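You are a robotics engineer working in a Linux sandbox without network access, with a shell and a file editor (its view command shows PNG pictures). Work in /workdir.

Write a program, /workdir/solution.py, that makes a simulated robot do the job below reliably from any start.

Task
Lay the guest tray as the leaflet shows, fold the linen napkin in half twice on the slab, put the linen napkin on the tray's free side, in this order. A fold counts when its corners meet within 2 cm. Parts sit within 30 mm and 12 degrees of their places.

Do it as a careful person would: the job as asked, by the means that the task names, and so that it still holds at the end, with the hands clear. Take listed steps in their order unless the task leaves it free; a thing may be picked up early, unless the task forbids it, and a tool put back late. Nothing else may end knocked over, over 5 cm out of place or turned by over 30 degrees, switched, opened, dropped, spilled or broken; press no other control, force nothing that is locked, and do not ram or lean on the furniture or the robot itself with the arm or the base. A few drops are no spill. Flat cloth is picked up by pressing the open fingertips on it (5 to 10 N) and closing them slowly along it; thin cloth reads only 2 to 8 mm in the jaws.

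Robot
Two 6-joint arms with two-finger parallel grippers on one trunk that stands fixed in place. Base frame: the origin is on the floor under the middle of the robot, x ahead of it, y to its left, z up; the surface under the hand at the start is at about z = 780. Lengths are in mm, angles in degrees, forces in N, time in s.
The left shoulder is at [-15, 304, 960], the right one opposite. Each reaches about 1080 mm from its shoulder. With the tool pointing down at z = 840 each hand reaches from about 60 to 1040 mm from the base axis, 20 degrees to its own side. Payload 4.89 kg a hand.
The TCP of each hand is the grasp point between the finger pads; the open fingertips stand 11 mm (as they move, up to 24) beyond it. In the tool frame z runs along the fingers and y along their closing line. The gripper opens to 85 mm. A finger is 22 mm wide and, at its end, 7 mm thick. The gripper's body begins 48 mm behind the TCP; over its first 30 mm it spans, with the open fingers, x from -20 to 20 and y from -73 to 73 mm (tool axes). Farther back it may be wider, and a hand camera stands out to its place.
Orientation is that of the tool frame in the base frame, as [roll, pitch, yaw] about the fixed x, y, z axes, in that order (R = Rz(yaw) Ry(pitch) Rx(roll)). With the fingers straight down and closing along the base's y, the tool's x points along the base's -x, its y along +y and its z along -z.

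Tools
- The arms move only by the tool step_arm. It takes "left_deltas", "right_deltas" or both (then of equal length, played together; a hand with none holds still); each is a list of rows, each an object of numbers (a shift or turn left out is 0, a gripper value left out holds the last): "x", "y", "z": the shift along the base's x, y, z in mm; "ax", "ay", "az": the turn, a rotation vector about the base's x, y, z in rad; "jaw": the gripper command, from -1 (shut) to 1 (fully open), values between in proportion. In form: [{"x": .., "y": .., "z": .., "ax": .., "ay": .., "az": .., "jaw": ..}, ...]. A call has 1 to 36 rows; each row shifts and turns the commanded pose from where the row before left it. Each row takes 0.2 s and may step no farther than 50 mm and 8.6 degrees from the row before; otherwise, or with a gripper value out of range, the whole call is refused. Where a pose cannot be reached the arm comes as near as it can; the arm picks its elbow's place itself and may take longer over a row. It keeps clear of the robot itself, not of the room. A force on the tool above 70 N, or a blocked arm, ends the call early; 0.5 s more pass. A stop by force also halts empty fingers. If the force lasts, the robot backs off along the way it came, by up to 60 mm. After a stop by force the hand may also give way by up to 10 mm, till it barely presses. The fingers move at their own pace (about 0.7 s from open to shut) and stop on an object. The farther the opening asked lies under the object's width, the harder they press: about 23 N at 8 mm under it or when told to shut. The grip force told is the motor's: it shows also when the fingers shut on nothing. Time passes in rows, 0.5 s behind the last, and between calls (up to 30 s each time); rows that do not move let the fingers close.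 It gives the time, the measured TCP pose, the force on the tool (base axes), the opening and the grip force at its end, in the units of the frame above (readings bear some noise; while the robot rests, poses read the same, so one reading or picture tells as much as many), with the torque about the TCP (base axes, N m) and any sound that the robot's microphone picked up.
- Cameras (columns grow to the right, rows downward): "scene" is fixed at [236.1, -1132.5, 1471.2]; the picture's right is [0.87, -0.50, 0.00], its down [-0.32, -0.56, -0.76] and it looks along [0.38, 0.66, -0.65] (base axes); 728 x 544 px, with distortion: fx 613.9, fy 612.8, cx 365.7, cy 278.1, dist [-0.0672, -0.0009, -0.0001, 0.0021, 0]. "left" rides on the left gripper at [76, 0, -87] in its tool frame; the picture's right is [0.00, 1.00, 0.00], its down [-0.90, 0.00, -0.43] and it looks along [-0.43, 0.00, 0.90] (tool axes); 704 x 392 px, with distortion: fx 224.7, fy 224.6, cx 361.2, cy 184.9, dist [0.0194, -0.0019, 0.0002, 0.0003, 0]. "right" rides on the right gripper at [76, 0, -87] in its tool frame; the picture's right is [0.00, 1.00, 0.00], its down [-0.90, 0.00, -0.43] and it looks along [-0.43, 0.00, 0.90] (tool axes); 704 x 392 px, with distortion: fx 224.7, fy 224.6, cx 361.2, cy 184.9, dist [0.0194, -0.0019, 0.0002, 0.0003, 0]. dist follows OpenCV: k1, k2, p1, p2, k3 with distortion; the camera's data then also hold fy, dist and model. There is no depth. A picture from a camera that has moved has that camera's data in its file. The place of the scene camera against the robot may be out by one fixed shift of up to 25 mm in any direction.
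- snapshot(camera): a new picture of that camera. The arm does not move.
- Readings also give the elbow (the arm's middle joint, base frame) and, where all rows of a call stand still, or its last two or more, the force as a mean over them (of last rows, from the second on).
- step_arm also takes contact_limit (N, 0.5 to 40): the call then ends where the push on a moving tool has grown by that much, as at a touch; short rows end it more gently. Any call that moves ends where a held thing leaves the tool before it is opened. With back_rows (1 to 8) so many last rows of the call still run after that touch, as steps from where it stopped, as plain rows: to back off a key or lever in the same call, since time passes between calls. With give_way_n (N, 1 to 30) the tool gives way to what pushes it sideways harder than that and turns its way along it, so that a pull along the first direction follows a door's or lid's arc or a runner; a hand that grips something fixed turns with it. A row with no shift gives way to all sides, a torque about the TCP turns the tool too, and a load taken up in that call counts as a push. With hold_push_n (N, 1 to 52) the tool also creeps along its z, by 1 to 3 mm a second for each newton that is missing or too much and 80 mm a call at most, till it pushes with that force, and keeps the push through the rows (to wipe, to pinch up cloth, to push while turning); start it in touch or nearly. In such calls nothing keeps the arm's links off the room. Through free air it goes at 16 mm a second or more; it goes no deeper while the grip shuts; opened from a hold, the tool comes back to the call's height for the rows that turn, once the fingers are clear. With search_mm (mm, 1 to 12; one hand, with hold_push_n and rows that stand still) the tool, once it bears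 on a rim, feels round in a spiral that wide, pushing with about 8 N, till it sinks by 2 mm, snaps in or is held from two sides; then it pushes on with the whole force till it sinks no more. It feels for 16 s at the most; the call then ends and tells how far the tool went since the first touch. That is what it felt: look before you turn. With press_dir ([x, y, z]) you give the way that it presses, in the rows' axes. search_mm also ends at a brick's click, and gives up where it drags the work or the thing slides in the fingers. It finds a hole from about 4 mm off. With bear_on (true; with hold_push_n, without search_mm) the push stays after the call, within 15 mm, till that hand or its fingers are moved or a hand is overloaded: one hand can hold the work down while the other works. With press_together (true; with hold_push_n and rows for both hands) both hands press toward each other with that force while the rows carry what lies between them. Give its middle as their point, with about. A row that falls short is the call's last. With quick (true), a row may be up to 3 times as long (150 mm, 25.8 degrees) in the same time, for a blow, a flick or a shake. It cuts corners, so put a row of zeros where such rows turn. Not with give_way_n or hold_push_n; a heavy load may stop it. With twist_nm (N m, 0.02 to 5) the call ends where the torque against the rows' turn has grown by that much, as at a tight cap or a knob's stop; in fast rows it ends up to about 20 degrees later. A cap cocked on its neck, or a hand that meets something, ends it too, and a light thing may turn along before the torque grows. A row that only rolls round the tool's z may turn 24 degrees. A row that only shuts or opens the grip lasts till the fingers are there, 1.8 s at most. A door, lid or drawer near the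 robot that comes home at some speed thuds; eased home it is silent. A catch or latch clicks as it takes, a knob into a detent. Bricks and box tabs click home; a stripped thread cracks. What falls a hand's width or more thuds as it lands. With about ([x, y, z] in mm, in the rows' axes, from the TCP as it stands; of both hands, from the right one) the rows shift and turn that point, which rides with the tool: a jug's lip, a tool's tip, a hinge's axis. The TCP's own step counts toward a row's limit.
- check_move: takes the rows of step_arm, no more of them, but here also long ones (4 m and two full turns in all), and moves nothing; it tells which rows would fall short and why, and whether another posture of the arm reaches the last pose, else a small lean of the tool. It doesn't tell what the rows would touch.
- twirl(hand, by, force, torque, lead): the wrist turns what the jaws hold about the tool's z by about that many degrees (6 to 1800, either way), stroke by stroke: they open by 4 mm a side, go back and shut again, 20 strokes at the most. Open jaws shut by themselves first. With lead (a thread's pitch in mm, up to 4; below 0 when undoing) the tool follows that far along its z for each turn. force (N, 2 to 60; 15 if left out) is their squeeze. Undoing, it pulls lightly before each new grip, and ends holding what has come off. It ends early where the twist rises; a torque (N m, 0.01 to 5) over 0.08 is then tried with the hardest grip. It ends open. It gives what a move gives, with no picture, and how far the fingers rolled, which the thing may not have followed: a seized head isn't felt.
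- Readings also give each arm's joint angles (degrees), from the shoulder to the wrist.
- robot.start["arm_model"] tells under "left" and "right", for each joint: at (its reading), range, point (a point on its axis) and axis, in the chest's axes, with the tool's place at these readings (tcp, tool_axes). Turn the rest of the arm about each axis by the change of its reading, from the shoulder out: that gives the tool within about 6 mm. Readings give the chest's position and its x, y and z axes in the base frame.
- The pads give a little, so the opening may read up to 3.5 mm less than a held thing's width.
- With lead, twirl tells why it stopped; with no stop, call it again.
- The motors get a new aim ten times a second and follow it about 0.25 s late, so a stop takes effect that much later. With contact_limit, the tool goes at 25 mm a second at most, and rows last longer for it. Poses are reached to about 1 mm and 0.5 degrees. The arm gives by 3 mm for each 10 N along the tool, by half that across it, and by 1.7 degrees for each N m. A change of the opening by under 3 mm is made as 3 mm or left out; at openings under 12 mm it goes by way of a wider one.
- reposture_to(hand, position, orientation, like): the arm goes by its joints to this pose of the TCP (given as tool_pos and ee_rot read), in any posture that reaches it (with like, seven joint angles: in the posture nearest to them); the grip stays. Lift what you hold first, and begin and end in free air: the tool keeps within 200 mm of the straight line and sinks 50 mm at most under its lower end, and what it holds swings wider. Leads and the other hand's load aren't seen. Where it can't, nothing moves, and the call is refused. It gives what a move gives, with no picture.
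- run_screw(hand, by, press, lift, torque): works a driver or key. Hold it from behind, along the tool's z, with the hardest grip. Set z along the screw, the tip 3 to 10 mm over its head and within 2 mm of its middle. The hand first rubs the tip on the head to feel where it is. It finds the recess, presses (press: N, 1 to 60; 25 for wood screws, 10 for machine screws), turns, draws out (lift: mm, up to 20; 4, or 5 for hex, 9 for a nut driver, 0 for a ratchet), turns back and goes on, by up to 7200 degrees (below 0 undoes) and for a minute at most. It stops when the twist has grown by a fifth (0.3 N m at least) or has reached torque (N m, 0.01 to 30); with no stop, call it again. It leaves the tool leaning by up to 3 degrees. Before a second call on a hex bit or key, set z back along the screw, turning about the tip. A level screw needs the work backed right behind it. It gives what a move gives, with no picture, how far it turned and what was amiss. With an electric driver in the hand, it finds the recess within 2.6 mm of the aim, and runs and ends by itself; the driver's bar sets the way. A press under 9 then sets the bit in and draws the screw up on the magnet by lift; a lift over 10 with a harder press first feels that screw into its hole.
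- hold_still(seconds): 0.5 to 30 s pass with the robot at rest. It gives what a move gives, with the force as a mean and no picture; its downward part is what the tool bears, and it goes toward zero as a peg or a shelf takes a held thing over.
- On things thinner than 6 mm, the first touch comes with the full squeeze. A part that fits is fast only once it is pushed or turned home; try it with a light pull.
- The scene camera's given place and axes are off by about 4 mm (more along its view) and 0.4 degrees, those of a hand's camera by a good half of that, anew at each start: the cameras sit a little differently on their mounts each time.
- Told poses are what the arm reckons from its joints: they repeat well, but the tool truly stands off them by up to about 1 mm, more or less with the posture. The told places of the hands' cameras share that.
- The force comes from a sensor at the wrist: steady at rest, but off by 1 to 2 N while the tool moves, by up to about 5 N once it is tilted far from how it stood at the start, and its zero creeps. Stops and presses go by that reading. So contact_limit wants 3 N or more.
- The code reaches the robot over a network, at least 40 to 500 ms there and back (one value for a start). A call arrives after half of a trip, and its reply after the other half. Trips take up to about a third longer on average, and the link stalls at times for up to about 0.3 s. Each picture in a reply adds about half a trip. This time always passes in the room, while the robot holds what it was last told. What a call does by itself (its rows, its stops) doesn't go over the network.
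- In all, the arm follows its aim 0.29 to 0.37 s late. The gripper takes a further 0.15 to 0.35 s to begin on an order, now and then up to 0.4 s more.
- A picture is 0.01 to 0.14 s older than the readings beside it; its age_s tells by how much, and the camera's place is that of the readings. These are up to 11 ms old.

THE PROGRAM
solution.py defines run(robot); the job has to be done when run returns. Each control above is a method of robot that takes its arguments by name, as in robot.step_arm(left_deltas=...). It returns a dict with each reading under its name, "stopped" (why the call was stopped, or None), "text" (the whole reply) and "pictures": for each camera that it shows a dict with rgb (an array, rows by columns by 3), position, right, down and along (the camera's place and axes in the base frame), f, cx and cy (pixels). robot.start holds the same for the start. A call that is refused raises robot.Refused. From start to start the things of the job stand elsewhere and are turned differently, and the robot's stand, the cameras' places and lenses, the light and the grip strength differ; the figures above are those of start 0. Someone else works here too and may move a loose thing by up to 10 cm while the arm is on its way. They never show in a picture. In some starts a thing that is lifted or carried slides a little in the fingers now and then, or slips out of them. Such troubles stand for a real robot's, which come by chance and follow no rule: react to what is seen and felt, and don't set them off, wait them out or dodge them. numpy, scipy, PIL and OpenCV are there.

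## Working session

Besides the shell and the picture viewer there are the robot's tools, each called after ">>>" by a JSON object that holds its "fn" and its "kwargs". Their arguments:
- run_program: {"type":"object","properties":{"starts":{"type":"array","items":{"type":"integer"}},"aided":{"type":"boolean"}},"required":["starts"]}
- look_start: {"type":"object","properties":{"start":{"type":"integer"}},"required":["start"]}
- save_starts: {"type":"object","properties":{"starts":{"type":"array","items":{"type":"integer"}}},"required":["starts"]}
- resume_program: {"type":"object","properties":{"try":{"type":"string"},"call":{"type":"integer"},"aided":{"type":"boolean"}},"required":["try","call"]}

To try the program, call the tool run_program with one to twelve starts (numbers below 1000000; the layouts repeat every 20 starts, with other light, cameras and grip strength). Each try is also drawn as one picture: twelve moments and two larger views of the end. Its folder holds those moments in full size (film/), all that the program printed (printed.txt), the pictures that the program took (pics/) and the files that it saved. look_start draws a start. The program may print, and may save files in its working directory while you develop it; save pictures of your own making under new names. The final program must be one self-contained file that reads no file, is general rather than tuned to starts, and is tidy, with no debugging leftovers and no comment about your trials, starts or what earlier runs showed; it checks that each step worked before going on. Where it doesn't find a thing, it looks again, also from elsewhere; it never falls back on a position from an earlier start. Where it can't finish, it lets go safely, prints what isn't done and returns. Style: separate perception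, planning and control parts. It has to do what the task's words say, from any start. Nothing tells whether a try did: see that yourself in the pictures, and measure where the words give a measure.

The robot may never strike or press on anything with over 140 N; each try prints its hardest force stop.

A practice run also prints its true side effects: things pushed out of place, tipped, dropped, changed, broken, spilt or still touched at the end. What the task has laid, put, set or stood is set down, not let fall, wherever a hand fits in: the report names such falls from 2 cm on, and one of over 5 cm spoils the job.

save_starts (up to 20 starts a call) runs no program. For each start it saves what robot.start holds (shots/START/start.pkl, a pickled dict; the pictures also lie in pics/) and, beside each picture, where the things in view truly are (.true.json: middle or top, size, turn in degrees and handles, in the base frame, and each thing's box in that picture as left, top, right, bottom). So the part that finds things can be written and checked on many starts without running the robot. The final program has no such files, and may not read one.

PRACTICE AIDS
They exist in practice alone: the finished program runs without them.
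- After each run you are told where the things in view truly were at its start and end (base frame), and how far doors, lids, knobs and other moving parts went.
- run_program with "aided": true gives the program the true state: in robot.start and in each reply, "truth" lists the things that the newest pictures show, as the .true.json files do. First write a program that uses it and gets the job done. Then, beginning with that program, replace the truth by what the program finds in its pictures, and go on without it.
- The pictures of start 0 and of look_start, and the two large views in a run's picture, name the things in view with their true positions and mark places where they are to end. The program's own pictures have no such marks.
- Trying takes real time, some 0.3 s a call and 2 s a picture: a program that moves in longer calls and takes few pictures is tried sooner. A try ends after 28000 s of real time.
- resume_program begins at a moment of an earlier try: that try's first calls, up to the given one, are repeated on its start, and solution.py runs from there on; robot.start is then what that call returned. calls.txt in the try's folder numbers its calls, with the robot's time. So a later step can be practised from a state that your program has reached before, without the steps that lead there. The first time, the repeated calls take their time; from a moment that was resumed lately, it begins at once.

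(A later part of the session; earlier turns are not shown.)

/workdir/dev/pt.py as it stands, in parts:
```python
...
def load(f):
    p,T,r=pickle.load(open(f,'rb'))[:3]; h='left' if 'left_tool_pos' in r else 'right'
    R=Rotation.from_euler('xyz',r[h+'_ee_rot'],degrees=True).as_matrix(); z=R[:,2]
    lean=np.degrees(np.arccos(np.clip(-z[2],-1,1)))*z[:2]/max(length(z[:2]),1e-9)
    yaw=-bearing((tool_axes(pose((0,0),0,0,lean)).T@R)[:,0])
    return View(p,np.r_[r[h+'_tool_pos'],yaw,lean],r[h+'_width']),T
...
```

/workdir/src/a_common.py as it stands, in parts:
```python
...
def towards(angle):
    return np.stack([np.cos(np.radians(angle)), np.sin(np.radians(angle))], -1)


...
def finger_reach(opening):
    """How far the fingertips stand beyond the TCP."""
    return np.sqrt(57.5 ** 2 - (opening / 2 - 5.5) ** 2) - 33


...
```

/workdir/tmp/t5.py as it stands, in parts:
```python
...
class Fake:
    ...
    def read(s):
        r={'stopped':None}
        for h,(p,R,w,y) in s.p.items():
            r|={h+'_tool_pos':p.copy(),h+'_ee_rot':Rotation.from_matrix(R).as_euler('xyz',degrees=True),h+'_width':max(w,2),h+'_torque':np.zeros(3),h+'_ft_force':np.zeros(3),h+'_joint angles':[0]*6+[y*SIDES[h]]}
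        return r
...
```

```bash
cd /workdir && cat src/a_common.py src/c_cloth_view.py src/d_planning.py
```

```text
"""Lay the guest tray, fold the linen napkin twice on the slab and put it on the tray.

Lengths are in mm, angles in degrees, places in the robot's base frame. A hand pose is
[x, y, z, yaw, lean_x, lean_y]: the tool points down, is turned by yaw, and its fingers then
lean toward (lean_x, lean_y) by the length of that vector.
"""
from dataclasses import dataclass, replace
from itertools import product

import cv2
import numpy as np
from scipy.sparse.csgraph import shortest_path
from scipy.spatial.transform import Rotation

SLAB = 780.0
UP = np.array([0.0, 0.0, 1.0])
HANDS = ("left", "right")


class Failure(Exception):
    """A step of the job cannot be done."""


# ---------------------------------------------------------------- geometry

def wrap(angle, period=360):
    return (angle + period / 2) % period - period / 2


def towards(angle):
    return np.stack([np.cos(np.radians(angle)), np.sin(np.radians(angle))], -1)


def bearing(vector):
    return np.degrees(np.arctan2(vector[1], vector[0]))


def length(vector):
    return np.linalg.norm(vector, axis=-1)


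def at_height(xy, z):
    xy = np.asarray(xy, float)[..., :2]
    return np.concatenate([xy, np.broadcast_to(z, xy.shape[:-1])[..., None]], -1)


def pose(xy, z, yaw=0.0, lean=(0.0, 0.0)):
    return np.array([xy[0], xy[1], z, yaw, lean[0], lean[1]], float)


def tool_axes(p):
    """The tool's x, y and z axes as columns."""
    c, s = towards(p[3])
    upright = np.array([[-c, -s, 0.0], [-s, c, 0.0], [0.0, 0.0, -1.0]])
    return cv2.Rodrigues(np.radians([p[5], -p[4], 0.0]))[0] @ upright


def shifted(p, shift):
    return p + np.r_[shift, 0.0, 0.0, 0.0]


def raised(p, rise):
    return shifted(p, rise * UP)


def at_level(p, z):
    return raised(p, z - p[2])


def drawn_back(p, distance):
    return shifted(p, -distance * tool_axes(p)[:, 2])


def finger_reach(opening):
    """How far the fingertips stand beyond the TCP."""
    return np.sqrt(57.5 ** 2 - (opening / 2 - 5.5) ** 2) - 33


def tip_pose(xy, z, yaw, lean=(0.0, 0.0), opening=0.0):
    """The pose that has the fingertips at the given point."""
    return drawn_back(pose(xy, z, yaw, lean), finger_reach(opening))


@dataclass
class Thing:
    """An object as seen. Its turn points along its handle, its spout or its long side."""
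    kind: str
    xy: np.ndarray
    turn: float = 0.0
    foot: float = SLAB
    score: float = 1.0

    def point(self, u, v):
        return self.xy + u * towards(self.turn) + v * towards(self.turn + 90)

    def local(self, xy):
        return (xy - self.xy) @ np.stack([towards(self.turn), towards(self.turn + 90)], -1)


def top_view(view, middle, half, z, cell=2.0):
    """The view's channels on a level square (rows along x, columns along y), and its points."""
    ticks = np.arange(-half, half + 1, cell)
    xy = middle + grid(ticks, ticks).reshape(len(ticks), len(ticks), 2)
    return view.colours(at_height(xy, z)), xy


@dataclass
class Tip:
    """A pointed place on the napkin's border, with its angle and the direction that halves it."""
    xy: np.ndarray
    angle: float
    inward: float
    index: int


@dataclass
class Silhouette:
    """The napkin from above: its anticlockwise border, its area and its centre."""
    border: np.ndarray
    area: float
    centre: np.ndarray
    whole: bool

    def tips(self, bluntest=140, arm=24):
        before, after = (bearing((np.roll(self.border, shift, 0) - self.border).T) for shift in (arm, -arm))
        angles = (before - after) % 360
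        sharpest = np.min([np.roll(angles, shift) for shift in range(-arm, arm + 1)], 0)
        return [Tip(self.border[i], angles[i], after[i] + angles[i] / 2, i)
                for i in np.flatnonzero((angles == sharpest) & (angles < bluntest))]

    def bulge(self, first, second):
        """How far the border between two tips strays from their chord, the straighter way round."""
        strays = abs((self.border - first.xy) @ towards(bearing(second.xy - first.xy) + 90))
        low, high = sorted((first.index, second.index))
        return min(strays[low:high + 1].max(), np.r_[strays[high:], strays[:low + 1]].max())

    def rectangle(self):
        """The rectangle along the middles of its sides, as a thing with its two half lengths."""
        _, _, turn = cv2.minAreaRect(self.border.astype(np.float32))
        box = Thing("napkin", self.centre, turn)
        for _ in range(3):
            local = box.local(self.border)
            half = abs(local).max(0)
            ends, slopes = np.zeros((2, 2, 2))
            for axis, (k, sign) in product((0, 1), enumerate((-1, 1))):
                side = local[(sign * local[:, axis] > 0) & (abs(local[:, 1 - axis]) < 0.7 * half[1 - axis])]
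                slopes[axis, k], ends[axis, k] = np.polyfit(side[:, 1 - axis], side[:, axis], 1)
            lean = np.average(slopes.mean(1) * [-1, 1], weights=half[::-1] ** 2)
            box = replace(box, xy=box.point(*ends.mean(1)), turn=box.turn + np.degrees(np.arctan(lean)))
        half = np.diff(ends)[:, 0] / 2
        return (box, half) if half[0] > half[1] else (replace(box, turn=box.turn + 90), half[::-1])

    def gaps(self, points):
        """How far each point lies outside of the border."""
        border = self.border.astype(np.float32)
        return np.array([-cv2.pointPolygonTest(border, tuple(map(float, xy)), True) for xy in points])


def grown(mask, size):
    return cv2.dilate(mask.astype(np.uint8), np.ones((size, size))) > 0


def napkin_silhouette(view, middle, half, foot=SLAB, allowed=None):
    """The largest pale green patch round the middle that lies on the red slab or on the tray."""
    colours, xy = top_view(view, middle, half, foot + 2, 1.5)
    seen = colours[..., SEEN] > 0.99
    allowed = seen if allowed is None else seen & allowed(xy)
    red, blue = cv2.GaussianBlur(colours[..., RED], (0, 0), 1.2), colours[..., BLUE]
    green = allowed & (red < 0.04) & (colours[..., BRIGHT] > 4.3) & (red + blue < -0.2) & (blue < -0.08)
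    _, labels, stats, _ = cv2.connectedComponentsWithStats(cv2.erode(green.astype(np.uint8), np.ones((5, 5))))
    cores = [labels == i for i in np.argsort(-stats[:, cv2.CC_STAT_AREA]) if i and stats[i, cv2.CC_STAT_AREA] > 600]
    cores = [core for core in cores
             if foot > SLAB or (red[grown(core, 41) & ~grown(core, 21)] > 0.2).mean() > 0.5]
    if not cores:
        return None
    core = cores[0]
    level = np.median(colours[core, BRIGHT])
    ground = np.median(colours[allowed & grown(core, 61) & ~core, BRIGHT])
    lit = ramp(colours[..., BRIGHT], min(ground, level - 0.8), level)
    cloth = allowed & (red < np.median(red[core]) - 0.02 + 0.25 * lit) & (lit > (0.0 if foot == SLAB else 0.55)) & (blue < -0.06)
    cloth = cv2.morphologyEx(cloth.astype(np.uint8), cv2.MORPH_OPEN, cv2.getStructuringElement(cv2.MORPH_CROSS, (3, 3)))
    cloth = cv2.morphologyEx(cloth, cv2.MORPH_CLOSE, np.ones((5, 5)))
    _, labels = cv2.connectedComponents(cloth)
    patch = (labels == np.bincount(labels[core]).argmax()).astype(np.uint8)
    contour = max(cv2.findContours(patch, cv2.RETR_EXTERNAL, cv2.CHAIN_APPROX_NONE)[0], key=len)[:, 0]
    border = xy[contour[:, 1], contour[:, 0]]
    if cv2.contourArea(border.astype(np.float32), oriented=True) < 0:
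        border = border[::-1]
    moments = cv2.moments(border.astype(np.float32))
    visible = cv2.erode(seen.astype(np.uint8), np.ones((7, 7)), borderValue=0)
    return Silhouette(border, moments["m00"], np.array([moments["m10"], moments["m01"]]) / moments["m00"],
                      bool(visible[contour[:, 1], contour[:, 0]].all()))


# ---------------------------------------------------------------- planning: arms and room

SIDES = {"left": 1, "right": -1}
CAMERA = np.array([76.0, 0.0, -87.0])
TRAVEL_LEVEL = SLAB + 120
GRIPPER_BALLS = np.array([
    (0, 0, 8, 17), (0, 22, -22, 22), (0, -22, -22, 22), (0, 45, -50, 22), (0, -45, -50, 22),
    (0, 48, -80, 24), (0, -48, -80, 24), (0, 0, -75, 30), (0, 0, -115, 40), (50, 0, -100, 22),
    (80, 0, -97, 28), (-38, 0, -100, 24), (0, 0, -160, 44), (0, 0, -200, 44), (0, 0, -245, 50)], float)
# Upright cylinders round a thing: offset along its turn, radius, height.
POSTS = {"cup": [(0, 46, 63), (60, 13, 56)], "creamer": [(0, 28, 66), (20, 12, 66)], "saucer": [(0, 76, 20)],
         "tea cake": [(-4, 24, 22), (4, 24, 22)], "rice cake": [(-4, 24, 22), (4, 24, 22)], "napkin": [(0, 120, 50)]}


def other(hand):
    return HANDS[hand == "left"]


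def shoulder(hand):
    return np.array([60.0, 420.0 * SIDES[hand], 960.0])


def wrist_and_heading(hand, p):
    wrist = drawn_back(p, 242)[:3]
    out = (wrist - shoulder(hand))[:2]
    return wrist, bearing(out) + SIDES[hand] * np.degrees(np.arcsin(134 / max(length(out), 134)))


def unwound(hand, p):
    """The same pose, its yaw counted within the range of the last joint."""
    heading = wrist_and_heading(hand, p)[1]
    return np.r_[p[:3], heading + wrap(p[3] - heading), p[4:]]


def arm_shape(hand, p):
    """Balls (x, y, z, radius) that cover the arm, and the slack to the limits of its reach."""
    axes, base = tool_axes(p), shoulder(hand)
    wrist, heading = wrist_and_heading(hand, p)
    ahead, across = at_height(towards([heading, heading + 90]), 0.0)
    offset = np.cross(axes[:, 2], across)
    knee = wrist - 100 * offset / length(offset)
    far, high = (knee - base) @ ahead, knee[2] - base[2]
    span = np.hypot(far, high)
    rise = np.arctan2(high, far) + np.arccos(np.clip((425 ** 2 + span ** 2 - 392 ** 2) / (850 * span), -1, 1))
    elbow, out = base + 425 * (np.cos(rise) * ahead + np.sin(rise) * UP), SIDES[hand] * across
    links = [(base - 138 * out, elbow - 138 * out, 58, 10), (elbow - 7 * out, knee + 127 * out, 48, 10),
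             (knee + 127 * out, knee, 46, 4), (knee, wrist, 46, 4)]
    balls = [np.linspace(np.r_[start, radius], np.r_[end, radius], count) for start, end, radius, count in links]
    balls.append(np.c_[p[:3] + GRIPPER_BALLS[:, :3] @ axes.T, GRIPPER_BALLS[:, 3]])
    return np.vstack(balls), min(805 - span, span - 172, 3 * (167 - abs(heading - p[3])))


def slack(hand, p):
    return arm_shape(hand, p)[1]


def gripper_points(p, opening):
    tip, half = finger_reach(opening), opening / 2
    quarter = [(11, half, tip), (11, half + 7, tip), (11, half + 13, tip - 20), (15, half + 22, tip - 32),
               (19, half + 30, tip - 42), (19, 71, -70), (19, 71, -92), (19, 0, -48)]
    points = [(sx * x, sy * y, z) for x, y, z in quarter for sx in (-1, 1) for sy in (-1, 1)]
    return p[:3] + np.array(points + list(product((-55, 60, 100), (-21, 21), (-80, -118)))) @ tool_axes(p).T


def clearance(points, things):
    """How far each point keeps from the things."""
    room = np.full(points.shape[:-1], 300.0)
    for thing in things:
        u, v = np.moveaxis(thing.local(points[..., :2]), -1, 0)
        z = points[..., 2] - thing.foot
        if thing.kind == "leaflet":
            solids = [(abs(u) - 212, z - 267, 0.47 * z - 0.88 * v, v - 300)]
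        elif thing.kind == "tray":
            solids = [(abs(u) - 216, abs(v) - 152, z - 23, np.minimum(170 - abs(u), 132 - abs(v)))]
        elif thing.kind == "surroundings":
            solids = [(565 - u, z - 320), (u + 745, z - 110), (560 - v, z - 110)]
        else:
            solids = [(np.hypot(u - offset, v) - radius, z - top) for offset, radius, top in POSTS[thing.kind]]
        room = np.min([room] + [np.max(solid, 0) for solid in solids], 0)
    return room


def room_at(poses, things, opening):
    """The least of the hands' clearance, the arms' slack and the gap between the arms."""
    rooms, shapes = [], []
    for hand, p in poses.items():
        balls, spare = arm_shape(hand, p)
        links = np.vstack([balls[:-len(GRIPPER_BALLS)], balls[-3:]])
        rooms += [spare, clearance(gripper_points(p, opening), things).min(),
                  (np.minimum(clearance(links[:, :3], things), links[:, 2] - SLAB) - links[:, 3]).min()]
        shapes.append(balls)
    if len(shapes) == 2:
        a, b = shapes
        rooms.append((length(a[:, None, :3] - b[:, :3]) - a[:, 3:] - b[:, 3]).min())
    return min(rooms)


def in_steps(paths, step, turn):
    """Paths of equally many poses, cut into rows that are short enough for all hands."""
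    paths = np.array(paths)
    legs = np.diff(paths, axis=1)
    counts = np.maximum(length(legs[..., :3]) / step, length(legs[..., 3:]) / turn).max(0)
    rows = [np.linspace(paths[:, i], paths[:, i + 1], max(2, 1 + int(np.ceil(count))))[1:]
            for i, count in enumerate(counts) if count > 1e-6 or i == len(counts) - 1]
    return np.concatenate([paths[None, :, 0]] + rows).swapaxes(0, 1)


def room_along(paths, things, opening):
    """The least room on the way, after its first pose."""
    rows = in_steps(list(paths.values()), 60, 25).swapaxes(0, 1)[1:]
    return min(room_at(dict(zip(paths, row)), things, opening) for row in rows)


def transit(starts, goals, things, opening):
    """Ways for both empty hands: up, across and down, with a bend where the straight way is barred."""
    best, best_room = None, -np.inf
    for back, up, aside in ((0, 0, 0), (80, 0, 0), (-80, 60, 0), (0, 60, 120), (160, 60, 0), (80, 160, 0)):
        paths = {}
        for hand in HANDS:
            if hand not in goals:
                paths[hand] = [starts[hand]] * 5
                continue
            first, last = (at_level(p, max(p[2], TRAVEL_LEVEL)) for p in (starts[hand], goals[hand]))
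            middle = shifted((first + last) / 2, (-back, aside * SIDES[hand], up))
            paths[hand] = [starts[hand], first, middle, last, goals[hand]]
        room = room_along({hand: path[1:4] for hand, path in paths.items()}, things, opening)
        if room > best_room:
            best, best_room = {hand: paths[hand][1:] for hand in goals}, room
        if room > 4:
            break
    return best, best_room


def within_reach(hand, pose_for, xy):
    """The first of ever more leaning poses that the arm reaches."""
    out = towards(bearing(xy - shoulder(hand)[:2]))
    poses = [pose_for(lean * out) for lean in (0, 8, -8, 16, -16, 24, 32, 40, 48)]
    return max(poses, key=lambda p: min(slack(hand, p), 12))


def viewpoint(hand, xy, distance, ahead=0.13, yaw=0.0):
    """A pose from which the hand's camera shows a point on the slab clear of the fingers."""
    def pose_for(lean):
        p = pose(xy, SLAB, yaw, lean)
        return shifted(p, -tool_axes(p) @ (CAMERA + distance * np.array([-ahead, 0, 1])))
    return within_reach(hand, pose_for, xy)


def resting_pose(hand):
    return pose((420, 540 * SIDES[hand]), SLAB + 330)


# ---------------------------------------------------------------- planning: the parts

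TRAY_FLOOR = SLAB + 3
# The leaflet's steps: the part, its place on the tray (to the right, to the back) and its turn.
LEAFLET = {"cup 1": ((-97, 85), 180), "cup 2": ((31, 85), 180), "creamer": ((126, 89), -90),
           "saucer": ((88, -53), 0), "tea cake": ((88, -53), 0), "rice cake": ((88, -53), 0)}
STANDS_ON = {"tea cake": "saucer", "rice cake": "tea cake"}
FREE_SIDE = (-85, -48)
# How far a part that stands on another has its foot above that one's.
BEARS = {"saucer": 6, "tea cake": 22}


@dataclass
class Grip:
    """How a part is held: poses in its own frame with their costs, and the jaws' openings."""
    holds: list
    wide: float
    loose: float
    thickness: tuple
    radius: float
    slide: float = 0.0


def saucer_hold(side, flip):
    rim = pose(75 * towards(side), 19, side + flip, -50 * towards(side))
    return shifted(drawn_back(rim, 11), -5 * at_height(np.cos(np.radians(50)) * towards(side), -np.sin(np.radians(50))))


CAKE_GRIP = Grip([(pose((0, 0), 28, yaw), 0 if yaw % 180 else 12) for yaw in (90, -90, 0, 180)], 58, 52, (28, 46), 38)
GRIPS = {
    "cup": Grip([(pose(42 * towards(side), 65, side + flip, roll * towards(side + 90) - 7 * towards(side)),
                  abs(roll) / 4 + 5 * (abs(side) < 90))
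                 for side in (180, 150, -150, 120, -120, 90, -90, 60, -60) for flip in (90, -90) for roll in (0, 22, -22)],
                28, 20, (3, 13), 72),
    "creamer": Grip([(pose((0, 0), 48, yaw + flip), abs(yaw) / 20) for yaw in range(-50, 51, 10) for flip in (0, 180)],
                    72, 64, (44, 60), 40),
    "saucer": Grip([(saucer_hold(side, flip), 0) for side in range(0, 360, 30) for flip in (90, -90)],
                   22, 22, (2.5, 13), 76, slide=22),
    "tea cake": CAKE_GRIP,
    "rice cake": CAKE_GRIP,
}


def held_pose(hand, thing, hold):
    lean = thing.point(*hold[4:]) - thing.xy
    return unwound(hand, pose(thing.point(*hold[:2]), thing.foot + hold[2], thing.turn + hold[3], lean))


def route(start, goal, level, radius, things):
    """The corners of a short way for a round thing whose foot passes at that level, and its room."""
    tall = [t for t in things if t.kind in POSTS and clearance(at_height(t.xy, level - 6), [t]) < 0]
    nodes = np.vstack([start, goal] + [t.xy + (POSTS[t.kind][0][1] + radius + margin) * towards(np.arange(0, 360, 45))
                                       for t in tall for margin in (25, 65)])
    marks = np.linspace(*np.broadcast_arrays(nodes[:, None], nodes), 24)
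    room = clearance(at_height(marks, level), tall + [t for t in things if t.kind in ("leaflet", "surroundings")]) - radius
    cost = (length(nodes[:, None] - nodes) + 20) * (1 + (np.clip(22 - room, 0, None) / 5) ** 2).mean(0)
    after, way = shortest_path(cost, indices=1, return_predecessors=True)[1], [0]
    while way[-1] != 1:
        way.append(after[way[-1]])
    return nodes[way], room[:, way[:-1], way[1:]].min() - min(room[0, 0, 0], room[0, 1, 1], 0)


def ways_to_hold(thing, goal, things):
    """Hands and holds that have room both at the thing and at its goal, best first."""
    grip, options = GRIPS[thing.kind], []
    turns = thing.turn + np.array([0, 30, -30, 60, -60]) if thing.kind == "saucer" else [goal.turn]
    for hand, (hold, cost) in product(HANDS, grip.holds):
        first = held_pose(hand, thing, hold)
        first_room = min(room_at({hand: first}, things, grip.wide), slack(hand, raised(first, 60)))
        for turn in turns if first_room > 0 else ():
            last = held_pose(hand, replace(goal, turn=turn), hold)
            rooms = np.minimum([first_room, room_at({hand: last}, things, grip.loose)], 16)
            twist = abs(last[3] - first[3]) + abs(first[3]) + abs(last[3])
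            if rooms.min() > 0:
                options.append((rooms.min() + rooms.mean() - cost - twist / 40, hand, hold, first, last))
    return [option[1:] for option in sorted(options, key=lambda option: -option[0])]


def plan_carry(thing, goal, things):
    """The hand, and its poses from the grasp, by a low way round the others, to the release."""
    grip = GRIPS[thing.kind]
    things = [t for t in things if t.kind not in BEARS or min(length(t.xy - thing.xy), length(t.xy - goal.xy)) > 45]
    options = ways_to_hold(thing, goal, things)
    for level in (max(SLAB + 40, goal.foot + 17, thing.foot + 17), SLAB + 85):
        corners, room = route(thing.xy, goal.xy, level, grip.radius, things)
        marks = np.r_[0, np.cumsum(length(np.diff(corners, axis=0)) + 1)]
        for hand, hold, first, last in options[:8] if room >= 0 else ():
            turn = last[3] - first[3]
            shares = np.linspace(0, 1, 2 + int(max(marks[-1] / 28, abs(turn) / 6.5)))
            xy = np.stack([np.interp(shares * marks[-1], marks, axis) for axis in corners.T], -1)
            way = [held_pose(hand, Thing(thing.kind, p, thing.turn + share * turn, level), hold)
                   for p, share in zip(xy, shares)]
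            if room_along({hand: [first] + way}, things, grip.loose) > 0:
                return hand, [first] + way + [last]
    raise Failure(f"no room to take the {thing.kind} to its place")
```

```bash
cd /workdir && cat src/g_tray.py dev/variants.py dev/wrap.py dev/pairs.py dev/tc.py dev/sub.py dev/seq.py dev/big.py
```

```text
# ---------------------------------------------------------------- the job: laying the tray

CONVINCING = {"tray": 0.5, "leaflet": 0.4, "cup": 0.55, "creamer": 0.42, "saucer": 0.55, "tea cake": 0.4, "rice cake": 0.4}
SYMMETRY = {"cup": 360, "creamer": 360, "saucer": 1, "tea cake": 180, "rice cake": 180}
# Where the camera looks for things, from the middle of the tray.
SEARCH_SPOTS = ([(40, 280), (230, -180), (-40, -360)], [(0, 0), (260, 220), (-110, 400), (380, -330)])


class Table:
    """What stands where on the slab, kept up to date by looking."""

    def __init__(self, arms):
        self.arms, self.known, self.overviews = arms, {}, {}

    @property
    def tray(self):
        return self.known["tray"]

    def things(self, but=None):
        return [thing for name, thing in self.known.items() if name != but]

    def look_at(self, xy, distance, hand=None, **manner):
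        hand = hand or ("left" if xy[1] > -30 else "right")
        self.arms.travel({hand: viewpoint(hand, np.asarray(xy, float), distance, **manner)}, self.things())
        return self.arms.look(hand)

    def find_tray(self):
        spots = [self.tray.xy] if "tray" in self.known else []
        for spot in spots + [np.array(p) for p in ((500, -310), (500, 0), (500, -620), (750, -310), (500, 310))]:
            for rough in find([self.look_at(spot, 540, ahead=0.22)], "tray", spot, (160, 220))[:1]:
                self.known["tray"] = rough
                if rough.score > 0.25 and self.confirm_tray():
                    return
        raise Failure("the tray is not to be seen")

    def confirm_tray(self):
        tray = refine([self.look_at(self.tray.xy, 420, ahead=0.2)], self.tray)
        if tray.score > 0.35 and length(tray.xy - self.tray.xy) < 25:
            self.known["tray"], self.known["surroundings"] = tray, replace(tray, kind="surroundings")
        return self.tray is tray

    def find_leaflet(self):
        for aside in (20, 180, -140):
            self.arms.travel({"right": pose(self.tray.xy + (90, aside), SLAB + 340, 0, (45, 0))}, self.things())
            found = find([self.arms.look("right")], "leaflet", self.tray.xy + (320, aside + 30), (110, 160))
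            if found and found[0].score > CONVINCING["leaflet"]:
                self.known["leaflet"] = found[0]
                return

    def on_tray(self, xy, margin=0.0):
        return (abs(self.tray.local(xy)) < np.array([216, 152]) + margin).all(-1)

    def is_slab(self, xy):
        """Whether points lie on the stretch of slab round the tray, where the job's things can be."""
        bounds = [thing for thing in self.things() if thing.kind in ("leaflet", "surroundings")]
        return (clearance(at_height(xy, SLAB + 10), bounds) > 8) & (xy[..., 0] > self.tray.xy[0] - 260)

    def foot_at(self, xy, name):
        """The height of what a part at this point stands on."""
        feet = [thing.foot + BEARS[thing.kind] for thing in self.things(name)
                if "cake" in name and thing.kind in BEARS and length(thing.xy - xy) < 35]
        return max(feet + [TRAY_FLOOR if self.on_tray(xy) else SLAB])

    def is_taken(self, thing, name):
        """Whether another known thing stands where this one was seen."""
        others = [t for t in self.things(name) if t.kind in POSTS and not ("cake" in name and t.kind in BEARS)]
        return clearance(at_height(thing.xy, SLAB + 10), others) < 5

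    def candidates(self, view, name, middle, extent, foot):
        kind = name.rstrip(" 12")
        feet = (SLAB, TRAY_FLOOR) if kind == "saucer" else (foot,)
        found = [thing for foot in feet for thing in find([view], kind, middle, extent, foot, self.is_slab)]
        found = [refine([view], replace(thing, foot=self.foot_at(thing.xy, name))) for thing in found
                 if kind != "saucer" or self.on_tray(thing.xy) == (thing.foot > SLAB)]
        return sorted((thing for thing in found if not self.is_taken(thing, name)), key=lambda thing: -thing.score)

    def examine(self, name, guess):
        """Look closely for a part where it is thought to be; True if it is there or near."""
        for _ in range(2):
            view = self.look_at(guess.xy, 230 + guess.foot - SLAB)
            found = self.candidates(view, name, guess.xy, 125, guess.foot)
            if not found or found[0].score < 0.7 * CONVINCING[guess.kind]:
                return False
            off, guess = length(found[0].xy - guess.xy), found[0]
            if off < 35:
                break
        if guess.score < CONVINCING[guess.kind]:
            return False
        if guess.kind == "cup":
            guess.turn = handle_turn(view, guess)[0]
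        self.known[name] = guess
        return True

    def overview(self, spot):
        key = tuple(np.round(spot))
        if key not in self.overviews:
            self.overviews[key] = self.look_at(spot, 430, ahead=0.2)
        return self.overviews[key]

    def search(self, name, *spots):
        """Look over the slab from more and more places until the thing is found."""
        self.known.pop(name, None)
        for group in [spots] + [self.tray.xy + offsets for offsets in SEARCH_SPOTS]:
            if name == "napkin":
                found = [napkin_silhouette(self.overview(spot), spot, 300, allowed=self.is_slab) for spot in group]
                if any(found):
                    self.known[name] = Thing(name, max(filter(None, found), key=lambda seen: seen.area).centre)
                    return
                continue
            found = [thing for spot in group for thing in self.candidates(self.overview(spot), name, spot, (200, 260), SLAB)]
            for thing in sorted(found, key=lambda thing: -thing.score)[:3]:
                if thing.score > 0.7 * CONVINCING[thing.kind] and self.examine(name, thing):
                    return
        raise Failure(f"the {name} is not to be seen")

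    def locate(self, name, *spots):
        self.overviews.clear()
        if not any(self.examine(name, replace(self.known[name], xy=spot, foot=self.foot_at(spot, name))) for spot in spots):
            self.search(name, *spots)

    def calibrate(self, hand, thing):
        """See a thing from two opposite sides: half the difference is the camera's offset on its mount."""
        first, second = (refine([self.look_at(thing.xy, 240, hand, yaw=yaw * SIDES[hand])], thing) for yaw in (90, -90))
        if min(first.score, second.score) > 0.5:
            self.arms.camera_offsets[hand] += at_height(second.xy - first.xy, 0.0) / 2 @ tool_axes(self.arms.pose(hand))
        return replace(thing, xy=(first.xy + second.xy) / 2)

    def survey(self):
        self.find_tray()
        self.find_leaflet()
        self.search("napkin")
        self.search("saucer")
        for hand in HANDS:
            self.known["saucer"] = self.calibrate(hand, self.known["saucer"])
        for name in ("cup 1", "cup 2", "creamer", "tea cake", "rice cake"):
            self.search(name)
        cups = sorted((self.known["cup 1"], self.known["cup 2"]), key=lambda cup: self.tray.local(cup.xy)[0])
        self.known["cup 1"], self.known["cup 2"] = cups


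def goal_of(table, name):
    """Where the leaflet wants a part; the cakes go on the middle of what bears them."""
    place, turn = LEAFLET[name]
    xy = table.known[STANDS_ON[name]].xy if name in STANDS_ON else table.tray.point(*place)
    return Thing(table.known[name].kind, xy, table.tray.turn + turn, table.foot_at(xy, name))


def is_laid(table, name, distance, angle):
    thing, goal = table.known[name], goal_of(table, name)
    return length(thing.xy - goal.xy) < distance and abs(wrap(thing.turn - goal.turn, SYMMETRY[thing.kind])) < angle


def carry_part(arms, table, name):
    """One try at taking a part to its place. Returns the points near which it should now be."""
    thing, goal, things = table.known[name], goal_of(table, name), table.things(name)
    grip = GRIPS[thing.kind]
    hand, (grasp, *way, release) = plan_carry(thing, goal, things)
    arms.travel({hand: raised(drawn_back(grasp, grip.slide), 58)}, table.things(), grip.wide)
    seen = refine([arms.look(hand)], thing)
    if seen.score < 0.25 or length(seen.xy - thing.xy) > 10:
        return [thing.xy]
    grasp, way[0] = (shifted(p, at_height(seen.xy - thing.xy, 0.0)) for p in (grasp, way[0]))

    def is_held():
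        return grip.thickness[0] < arms.opening(hand) < grip.thickness[1]

    def let_go(opening):
        arms.grip([hand], opening)
        arms.withdraw([hand], grip.slide)

    if arms.move({hand: [drawn_back(grasp, grip.slide), grasp]}, step=5, contact_limit=6):
        arms.grip([hand], 0)
    if not is_held() or abs(arms.opening(hand) - grip.wide) < 4:
        let_go(grip.wide)
        return [thing.xy]
    arms.move({hand: way}, step=32)
    if not is_held():
        lost = arms.pose(hand)[:2] + thing.xy - grasp[:2]
        let_go(grip.wide)
        return [lost, thing.xy]
    if arms.move({hand: [way[-1], raised(release, 12)]}, step=5, contact_limit=5):
        arms.move({hand: [raised(release, -8)]}, step=2, contact_limit=4)
    let_go(grip.loose)
    return [goal.xy]


def lay_part(arms, table, name):
    for attempt in range(7):
        if is_laid(table, name, *((12, 6) if attempt < 3 else (22, 10))):
            return
        if not table.confirm_tray():
            table.find_tray()
        table.locate(name, *carry_part(arms, table, name))
    if not is_laid(table, name, 28, 12):
        raise Failure(f"the {name} is not in its place")


VARIANTS = [dict(INSET=i, INWARD=w, FLIP=f, FORCE2=o, EDGE2=e, OFFSET2=k, CARRY=c) for i, w, f, o, e, k, c in [
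    (27, 10, 1, 9, 14, 1, (0, 0, 82)), (30, 12, 0, 9, 14, 1, (0, 30, 82)), (33, 16, 1, 9, 22, 1, (45, 0, 82)), (30, 12, 1, 13, 14, 1, (90, 25, 82)),
    (27, 10, 0, 9, 22, 1, (0, 30, 82)), (30, 12, 1, 13, 14, 1, (0, 0, 82)), (33, 16, 0, 6, 14, 1, (0, 35, 60)), (30, 16, 1, 9, 14, 1, (-45, 0, 82)),
    (27, 14, 1, 6, 14, 1, (0, 15, 82)), (30, 12, 0, 9, 22, 1, (90, 25, 82)), (33, 12, 1, 13, 22, 1, (0, 15, 82)), (30, 16, 1, 9, 14, 1, (45, 20, 82))]]
FAST = True


def _survey(s):
    T = s.arms.readings['truth']; cups = []
    for t in T:
        k = {v: k for k, v in _NAME.items()}.get(t['name']) or ('napkin' if 'napkin' in t['name'] else None)
        if not k or k == 'leaflet': continue
        c, y = np.array(t['centre'][:2]), t.get('yaw', 0)
        if k == 'cup': cups.append(Thing(k, c - 13.5 * towards(y), y))
        else: s.known[k] = Thing(k, c, y - 90 * (k == 'creamer') - 180 * (k == 'tray' and y > 0))
    s.known['cup 1'], s.known['cup 2'] = sorted(cups, key=lambda c: -c.xy[1])
    s.known['surroundings'] = replace(s.tray, kind='surroundings')
    s.find_leaflet()
    for h in HANDS: s.known['saucer'] = s.calibrate(h, s.known['saucer'])
    for k in ('cup 2', 'creamer', 'tea cake', 'rice cake'): LEAFLET.pop(k)
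if FAST: Table.survey = _survey


def _closeup(name):
    f = getattr(Napkin, name)
    def g(s):
        r = f(s)
        if r:
            _S['tag'] = 'close ' + name
            s.table.look_at(s.seen.centre, 210, ahead=0.2)
        return r
    setattr(Napkin, name, g)
_closeup('fold_again'); _closeup('serve')


# ================= development wrapper (never in the final file)
import pickle, os, time, traceback
np.set_printoptions(precision=1, suppress=True, linewidth=250)
_log = open('log.txt', 'w', buffering=1); _S = {'n': 0, 'truth': [], 'clock': 0, 'tag': '', 'ev': []}
def L(*a): print(f"[{_S['clock']:.0f}]", *a, file=_log)
def _nap():
    n = [t for t in _S['truth'] if t['name'] == 'linen napkin']
    return np.array(n[0]['own_corners']).round().astype(int).tolist() if n else None
class _Robot:
    def __init__(s, r): s.r = r; s.start = r.start; s.Refused = r.Refused; s.last = r.start
    def _seen(s, r):
        _S['clock'] = r.get('clock', _S['clock']); _S['truth'] = r.get('truth') or _S['truth']; return r
    def step_arm(s, **k):
        r = s._seen(s.r.step_arm(**k)); s.last = r
        hs = [h for h in HANDS if h + '_deltas' in k]
        _S['ev'].append((_S['clock'], _S['tag'], {h: (r[h + '_tool_pos'], r[h + '_ee_rot'], r[h + '_width']) for h in hs}, _nap()))
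        if 'hold_push_n' in k: L('      push', len(k[hs[0] + '_deltas']), [(r[h + '_width'], round(r[h + '_ft_force'][2], 1)) for h in hs])
        if r['stopped'] and 'as was asked' not in r['stopped']: L('STOPPED', r['stopped'][:150])
        for l in r['text'].split('\n'):
            if 'short by' in l or 'sound' in l.lower() or 'microphone' in l: L('TEXT', l[:200])
        return r
    def snapshot(s, camera):
        r = s._seen(s.r.snapshot(camera=camera)); _S['n'] += 1
        pickle.dump((r['pictures'][camera], r.get('truth'), {k: v for k, v in s.last.items() if k.startswith(camera)}), open(f"p{_S['n']:03d}_{camera}_{_S['tag'].replace(' ', '_')}.pkl", 'wb'))
        return r
def _hook(owner, name, before=None, after=None, tag=None):
    f = owner[name] if isinstance(owner, dict) else getattr(owner, name)
    def g(*a, **k):
        old = _S['tag']
        if tag: _S['tag'] = tag(*a) if callable(tag) else tag
        if before: before(*a, **k)
        try: r = f(*a, **k)
        finally: _S['tag'] = old
        if after: after(r, *a, **k)
        return r
    owner.__setitem__(name, g) if isinstance(owner, dict) else setattr(owner, name, g)
_NAME = {'tray': 'guest tray', 'cup': 'teacup', 'creamer': 'creamer', 'saucer': 'tea saucer', 'tea cake': 'wrapped tea cake', 'rice cake': 'wrapped rice cake', 'leaflet': 'leaflet'}
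def _err(f):
    out = []
    for t in _S['truth']:
        if t['name'] != _NAME.get(f.kind): continue
        c = np.array(t['centre'][:2]); y = t['yaw']
        if f.kind == 'cup': c = c - 13.5 * towards(y)
        if f.kind == 'creamer': y -= 90
        if f.kind == 'leaflet': c = c - 96 * towards(y + 90)
        out.append((length(c - f.xy), f"err {f.xy - c} {wrap(f.turn - y, 360 if f.kind in ('cup', 'creamer') else 180):.0f} tilt {t.get('tilt')}"))
    return f'{f.xy} {f.turn:.0f} s{f.score:.2f} ' + (min(out)[1] if out else '')
G = globals()
_hook(Table, 'examine', after=lambda r, s, n, g: L('examine', n, r, _err(s.known[n]) if r else g.xy))
_hook(Table, 'confirm_tray', after=lambda r, s: L('tray', r, _err(s.tray)), tag='tray')
_hook(Table, 'find_leaflet', after=lambda r, s: L('leaflet', _err(s.known['leaflet']) if 'leaflet' in s.known else None), tag='leaflet')
_hook(Table, 'search', before=lambda s, n, *a: L('search', n), tag='search')
_hook(G, 'refine', after=lambda r, v, t: L('  pre', _err(r), 'moved', length(r.xy - t.xy).round(1)) if _S['tag'].startswith('carry') else None)
_hook(Table, 'calibrate', after=lambda r, s, h, t: L('calibrated', h, s.arms.camera_offsets[h], _err(r)))
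_hook(G, 'plan_carry', after=lambda r, *a: L('  plan', r[0], r[1][0], r[1][-1], len(r[1])))
_hook(G, 'carry_part', before=lambda a, t, n: L('carry', n), tag=lambda a, t, n: 'carry ' + n)
_hook(G, 'lay_part', tag=lambda a, t, n: n, after=lambda r, a, t, n: L('LAID', n, t.tray.local(t.known[n].xy), round(wrap(t.known[n].turn - t.tray.turn))))
_hook(G, 'transit', after=lambda r, *a: L('  transit room', round(r[1]), {h: p[-1] for h, p in r[0].items()}) if r[1] < 4 else None)
def _moved(r, s, paths, *a, **k):
    e = max(length(s.pose(h)[:3] - p[-1][:3]) for h, p in paths.items())
    if 'contact_limit' in k: L('    guarded', r, [(s.pose(h)[:3] - p[-1][:3]).round(1).tolist() for h, p in paths.items()], [s.opening(h) for h in paths])
    elif e > 3: L('    off', round(e, 1), r, {h: (s.pose(h) - p[-1]).round(1).tolist() for h, p in paths.items()})
_hook(Arms, 'move', after=_moved)
_hook(Arms, 'pinch', after=lambda r, s, hs, *a: L('  pinch', [s.opening(h) for h in hs], _nap()))
_hook(Napkin, 'release', before=lambda s, d, ok: L('  laid', ok, [s.arms.opening(h) for h in d.grips], _nap()), after=lambda r, s, d, ok: L('  free', _nap()))
def _drape(s, d, **k):
    L('DRAPE', _S['tag'], {h: np.array(g).round().tolist() for h, g in d.grips.items()}, 'tail', round(d.tail), 'end', d.end, 'head', round(d.heading), 'hang', round(d.hang), 'room', np.array(d.merit(s.things)))
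    _S['ev'].append((_S['clock'], 'DRAPE', _S['n'], _S['tag'], d.__dict__.copy()))
_hook(Napkin, 'perform', before=_drape)
_hook(Napkin, 'stroke', before=lambda s, c, i, n, o: L('  stroke', c, n, o))
def _looked(r, s, *a, **k):
    try: b, h = r.rectangle(); x = f'rect {b.xy} {b.turn:.1f} {2 * h} gaps {r.gaps(corners_of(b, h))}'
    except Exception: x = ''
    L('  seen', _S['n'], f'area {r.area / 275 ** 2:.2f}', r.whole, x, _nap())
_hook(Napkin, 'look', after=_looked)
for _n in ('spread', 'iron', 'fold_once', 'fold_again', 'serve'): _hook(Napkin, _n, tag=_n, after=lambda r, s, n=_n: L('DONE', n, r, _nap()))
_run = run
def run(robot):
    start = os.path.basename(os.getcwd())
    for i in range(1000):
        try: os.close(os.open(f'/workdir/tmp/v/{i}', os.O_CREAT | os.O_EXCL)); break
        except (FileExistsError): pass
        except OSError: i = 0; break
    v = VARIANTS[i % len(VARIANTS)]; G.update(v); L('variant', i, {k: str(x).replace(' ', '').replace(',', '_').strip('()') for k, x in v.items()}, start)
    try: _run(_Robot(robot))
    except Exception: L(traceback.format_exc()); print('crash', traceback.format_exc()[-300:])
    pickle.dump(_S['ev'], open('events.pkl', 'wb')); L('END cpu', round(time.process_time()))
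# python dev/pairs.py batch [v] : corner distances through the folds
import re,glob,sys,ast,numpy as np
np.set_printoptions(precision=0,suppress=True,linewidth=220)
for f in sorted(glob.glob(f'/workdir/runs/{sys.argv[1]}_start*/log.txt')):
    T=open(f).read().split('\n'); tag=None; out=[]
    for l in T:
        m=re.search(r'DRAPE (\w+)',l)
        if m: tag=m[1]; out.append('\n   '+tag[:10]+':') if tag!='spread' else 0
        m=re.search(r'\] +(pinch|laid|free|ironed|precreased|pressed).*?(\[\[[-\d, \[\]]*\]\])$',l)
        if m and tag and tag!='spread':
            C=np.array(ast.literal_eval(m[2])); D=np.linalg.norm(C[:,None]-C,axis=2); d=np.sort(D[np.triu_indices(4,1)])
            out.append(f'{m[1]} '+(f'{d[0]:.0f},{d[1]:.0f}' if d[2]>90 else f'[{d[-1]:.0f}]')+(' '+str((C-C.mean(0)*[1,1,0]-[0,0,781]).round().astype(int).tolist()).replace(' ','') if m[1]=='free' and d[2]<90 and len(sys.argv)>2 else ''))
    if out: print(f.split('/')[3][4:],' '.join(re.findall(r": '?([\w.-]+)",T[0])),' '.join(out))
# python dev/tc.py batch tag starts: time course of hands and corners relative to the mean fingertip
import sys,pickle; sys.path.insert(0,'/workdir/dev')
exec(open('/workdir/src/a_common.py').read()); np.set_printoptions(precision=0,suppress=True,linewidth=220)
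for s in sys.argv[3:]:
    ev=pickle.load(open(f'/workdir/runs/{sys.argv[1]}_start{s}/events.pkl','rb')); on=False
    for e in ev:
        if e[1]=='DRAPE':
            on=e[3]==sys.argv[2]
            if on: D=e[4]; print(s,{h:np.round(g).tolist() for h,g in D['grips'].items()},'tail',round(D['tail']),'head',D['heading'],'open',D['opening'])
        elif on and e[1]==sys.argv[2] and e[3] and set(e[2])==set(D['grips']):
            tips=[np.array(p)+Rotation.from_euler('xyz',r,degrees=True).as_matrix()[:,2]*finger_reach(w) for p,r,w in e[2].values()]
            m=np.mean(tips,0)
            if max(w for _,_,w in e[2].values())<84 and m[2]<1000: print('  ',round(e[0]),[w for _,_,w in e[2].values()],'z',round(m[2]-780),str((np.array(e[3])-m).round().astype(int).tolist()).replace(' ',''))
def sub(f,a,b,n=1):
    f='/workdir/'+f; s=open(f).read(); assert a in s,(f,a); open(f,'w').write(s.replace(a,b,n))
def between(f,a,z,b):
    f='/workdir/'+f; s=open(f).read(); i=s.index(a); j=s.index(z,i) if z else len(s); open(f,'w').write(s[:i]+b+s[j:])
B,C,D,E,F,G,H=['src/'+x+'.py' for x in ('b_perception','c_cloth_view','d_planning','e_cloth_plan','f_control','g_tray','h_napkin')]
# python dev/seq.py batch starts... -> rows of napkin pictures with planned grips
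import sys,re; sys.path.insert(0,'/workdir/dev')
from pt import *
batch=sys.argv[1]; rows=[]; H=210; sc=float(sys.argv[2])
for s in sys.argv[3:]:
    d=f'/workdir/runs/{batch}_start{s}'; ev=pickle.load(open(d+'/events.pkl','rb')); ims=[]
    dr=[e for e in ev if e[1]=='DRAPE']
    fs=sorted(glob.glob(d+'/p[0-9]*.pkl'))
    for n,tag,D in [(e[2],e[3],e[4]) for e in dr]+[(len(fs),'end',None)]:
        v,T=load(fs[n-1]); nap=[t for t in T if t['name']=='linen napkin']
        c=np.array(nap[0]['centre'][:2]) if nap else np.array([550,100])
        sil=napkin_silhouette(v,c,260)
        im=draw(v,c,H,sc,None,T,f'{s} {tag}')
        px=lambda p:(int((c[1]+H-p[1])/sc),int((c[0]+H-p[0])/sc))
        for h,g in (D['grips'].items() if D else ()):
            g=np.array(g); u=towards(g[2]+90)*D['opening']/2
            cv2.line(im,px(g[:2]-u),px(g[:2]+u),(255,0,0),2)
        ims.append(im)
    rows.append(ims)
n=max(map(len,rows))
sheet([im for r in rows for im in r+[r[0]*0]*(n-len(r))],n)
# python dev/big.py cols half scale run:picno ... 
import sys; sys.path.insert(0,'/workdir/dev')
from pt import *
ims=[]
for a in sys.argv[4:]:
    d,n=a.split(':'); f=glob.glob(f'/workdir/runs/{d.replace("s","_start")}/p{int(n):03d}_*.pkl')[0]
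    v,T=load(f); nap=[t for t in T if t['name']=='linen napkin']; c=np.array(nap[0]['centre'][:2])
    ims.append(draw(v,c,int(sys.argv[2]),float(sys.argv[3]),None,T,a))
sheet(ims,int(sys.argv[1]))
```

```bash
cd /workdir && cat > tmp/f1.py <<'EOF'
import sys,pickle,glob; sys.path.insert(0,'/workdir/dev')
exec(open('/workdir/src/a_common.py').read()); np.set_printoptions(precision=0,suppress=True,linewidth=220)
tag=sys.argv[1]
for b in sys.argv[2:]:
  for f in sorted(glob.glob(f'/workdir/runs/{b}_start*/events.pkl')):
    ev=pickle.load(open(f,'rb')); on=False; last=None; first=None; hang=None
    for e in ev:
        if e[1]=='DRAPE':
            if on: break
            on=e[3]==tag
            if on: D=e[4]
        elif on and e[1]==tag and e[3]:
            C=np.array(e[3],float)
            if first is None: first=C
            if set(e[2])==set(D['grips']):
                tips=[np.array(p)+Rotation.from_euler('xyz',r,degrees=True).as_matrix()[:,2]*finger_reach(w) for p,r,w in e[2].values()]
                if max(w for _,_,w in e[2].values())<20 and np.mean(tips,0)[2]>890: hang=(np.mean(tips,0),C,[w for _,_,w in e[2].values()])
            last=C
    if first is None or hang is None: continue
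    g=np.array([x[:2] for x in D['grips'].values()]); m=g.mean(0); t=towards(D['tail']); n=towards(D['tail']+90)
    a=(first[:,:2]-m)@t; s=(first[:,:2]-m)@n
    order=sorted(range(4),key=lambda i:(s[i]>0,a[i]>0))
    h=towards(D['heading']+180); hn=towards(D['heading']+270)
    L=np.c_[(last[:,:2]-D['end'])@h,(last[:,:2]-D['end'])@hn,last[:,2]-781]
    print(f.split('/')[3][:3],f.split('/')[3][9:],'before',a[order],s[order],'hang',(hang[0][2]-hang[1][:,2])[order],hang[2],'after',L[order,0],L[order,1],L[order,2])
EOF
python tmp/f1.py fold_once 045 046 047; echo; python tmp/f1.py fold_again 046 047
```

```text
045 60 before [-136.  136. -136.  138.] [-136. -136.  135.  137.] hang [126. 123. 122. 122.] [1.9, 1.9] after [122. 122. 122. 124.] [-137. -134.  138.  136.] [1. 3. 0. 4.]
045 61 before [-138.  122. -124.  132.] [-132. -129.  122.  134.] hang [119. 114. 119. 121.] [2.0, 2.0] after [119. 114. 118. 121.] [-139. -131.  127.  134.] [9. 5. 0. 4.]
045 65 before [-140.  122. -132.  135.] [-133. -126.  123.  130.] hang [125. 113. 120. 121.] [2.2, 2.2] after [122. 112. 120. 122.] [-138. -127.  133.  132.] [3. 1. 0. 0.]
045 68 before [-133.  137. -134.  140.] [-136. -137.  133.  134.] hang [120. 121. 121. 123.] [1.9, 1.9] after [120. 122. 116. 124.] [-136. -139.  133.  135.] [0. 3. 5. 7.]
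045 69 before [-136.  137. -133.  138.] [-140. -134.  134.  137.] hang [124. 123. 119. 122.] [2.0, 2.0] after [122. 121. 121. 121.] [-142. -133.  136.  139.] [0. 2. 0. 0.]
046 60 before [-135.  138. -133.  136.] [-138. -135.  136.  139.] hang [125. 117. 121. 118.] [1.9, 1.9] after [123. 122. 121. 121.] [-139. -134.  137.  138.] [0. 1. 0. 0.]
046 62 before [-135.  137. -132.  137.] [-136. -133.  134.  136.] hang [123. 123. 117. 124.] [1.7, 2.1] after [120. 122. 115. 122.] [-137. -134.  135.  134.] [0. 7. 5. 6.]
046 64 before [-135.  134. -136.  138.] [-138. -132.  135.  137.] hang [125. 113. 123. 124.] [2.0, 2.0] after [123. 122. 122. 124.] [-138. -131.  137.  135.] [0. 3. 0. 0.]
046 65 before [-134.  135. -134.  131.] [-134. -131.  132.  135.] hang [123. 123. 122. 116.] [2.2, 2.2] after [120. 121. 117. 118.] [-138. -136.  138.  135.] [3. 7. 3. 2.]
046 66 before [-136.  134. -136.  139.] [-141. -134.  134.  135.] hang [122. 110. 117. 125.] [2.0, 1.6] after [122. 123. 120. 125.] [-140. -132.  137.  137.] [0. 2. 1. 1.]
046 67 before [-137.  134. -132.  136.] [-137. -133.  133.  140.] hang [121. 123. 121. 123.] [1.9, 1.9] after [114. 123. 120. 123.] [-143. -134.  133.  139.] [0. 4. 0. 0.]
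046 69 before [-135.  138. -133.  137.] [-137. -135.  135.  137.] hang [122. 117. 121. 123.] [2.0, 2.0] after [113. 116. 120. 124.] [-140. -136.  136.  138.] [0. 2. 0. 5.]
046 70 before [-131.  126. -136.  133.] [-134. -133.  134.  132.] hang [120. 118. 120. 119.] [2.0, 2.0] after [118. 118. 119. 120.] [-138. -136.  134.  133.] [0. 1. 0. 0.]
047 60 before [-137.  134. -140.  135.] [-134. -133.  137.  138.] hang [122. 120. 124. 124.] [1.9, 1.9] after [117. 123. 123. 124.] [-138. -135.  136.  138.] [0. 7. 0. 2.]
047 62 before [-139.  136. -139.  134.] [-137. -136.  136.  134.] hang [125. 119. 125. 125.] [2.1, 1.7] after [124. 125. 123. 124.] [-137. -135.  139.  135.] [0. 2. 0. 1.]
047 64 before [-136.  138. -135.  140.] [-136. -140.  139.  133.] hang [116. 118. 125. 124.] [2.0, 2.0] after [124. 125. 122. 124.] [-135. -138.  140.  134.] [0. 4. 0. 5.]
047 66 before [-138.  134. -127.  140.] [-139. -136.  130.  127.] hang [124. 117. 112. 124.] [2.0, 1.6] after [123. 123. 108. 124.] [-140. -135.  126.  131.] [0. 4. 4. 0.]
047 67 before [-134.  137. -133.  139.] [-139. -133.  128.  136.] hang [120. 113. 119. 122.] [1.9, 1.9] after [124. 124. 122. 125.] [-140. -132.  135.  136.] [0. 6. 0. 0.]
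047 68 before [-136.  137. -133.  136.] [-134. -134.  137.  136.] hang [122. 120. 125. 121.] [1.9, 1.9] after [121. 122. 121. 122.] [-137. -135.  138.  135.] [0. 2. 0. 2.]
047 69 before [-135.  137. -112.  132.] [-136. -135.  128.  137.] hang [124. 120. 111. 122.] [2.0, 2.0] after [118. 124.  74. 121.] [-138. -133.   86.  137.] [0. 4. 0. 0.]
047 70 before [-135.  132. -135.  136.] [-134. -138.  135.  131.] hang [122. 121. 120. 124.] [2.0, 2.0] after [121. 123. 119. 124.] [-140. -139.  136.  133.] [0. 0. 0. 2.]

046 60 before [-148. -143.  129.  128.] [-67. -66. -65. -65.] hang [127. 111.  94.  98.] [3.2, 5.7] after [122. 105.  91.  95.] [-60. -64. -66. -64.] [2. 0. 2. 1.]
046 62 before [-141. -142.  127.  130.] [68. 61. 67. 65.] hang [116. 126. 102. 134.] [2.3, 2.3] after [100. 111.  96. 161.] [ 46.  -9.  76. -41.] [-1.  0.  0. 21.]
046 64 before [-147. -140.  126.  128.] [-67. -66. -68. -66.] hang [127. 108.  94.  98.] [3.2, 2.3] after [125. 105.  95.  97.] [-66. -76. -67. -67.] [9. 2. 7. 6.]
046 65 before [-143. -146.  128.  130.] [60. 59. 66. 65.] hang [110. 115.  95. 106.] [2.9, 3.6] after [102. 111.  96. 108.] [65. 62. 63. 42.] [ 8.  6. 11. 17.]
046 66 before [-143. -143.  134.  126.] [71. 66. 66. 67.] hang [115. 133. 113.  99.] [2.4, 2.8] after [109. 134. 107.  97.] [88. 65. 73. 71.] [1. 0. 1. 5.]
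046 67 before [-150. -141.  132.  126.] [-58. -67. -65. -62.] hang [124. 107.  94.  99.] [3.0, 2.3] after [118. 101.  98.  98.] [-54. -69. -64. -60.] [0. 3. 7. 5.]
046 69 before [-146. -144.  133.  129.] [67. 63. 60. 63.] hang [112. 134. 113.  93.] [2.7, 3.2] after [114. 135. 112.  97.] [73. 41. 66. 73.] [5. 0. 4. 4.]
046 70 before [-142. -143.  129.  127.] [63. 62. 61. 61.] hang [105. 106.  93.  86.] [4.1, 4.3] after [ 97. 101.  89.  84.] [76. 74. 70. 66.] [ 7.  7.  5. 10.]
047 60 before [-139. -137.  137.  134.] [64. 63. 61. 67.] hang [104. 111. 112.  86.] [2.7, 2.4] after [ 97. 111. 111.  94.] [61. 46. 58. 67.] [ 0.  1.  0. 11.]
047 62 before [-139. -137.  133.  137.] [-66. -67. -68. -67.] hang [111.  93.  91.  98.] [3.6, 3.1] after [99. 80. 92. 97.] [-57. -67. -68. -67.] [1. 0. 1. 0.]
047 64 before [-140. -137.  132.  138.] [-69. -68. -70. -68.] hang [103. 102.  82. 106.] [4.1, 3.2] after [103. 107.  94. 113.] [-69. -66. -69. -59.] [0. 3. 9. 4.]
047 66 before [-143. -138.  128.  123.] [-65. -65. -71. -55.] hang [111.  96.  79.  82.] [3.2, 3.6] after [110.  92.  91.  83.] [-55. -63. -69. -57.] [0. 0. 2. 7.]
047 67 before [-141. -133.  135.  134.] [-68. -68. -68. -65.] hang [126. 104.  77.  88.] [2.3, 2.7] after [120.  88.  91.  94.] [-51. -65. -75. -68.] [2. 0. 0. 0.]
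047 69 before [ -86. -138.  137.  132.] [19. 66. 64. 70.] hang [ 94. 108. 103.  95.] [2.7, 10.4] after [105. 102. 104.  99.] [33. 66. 60. 63.] [1. 0. 0. 6.]
```

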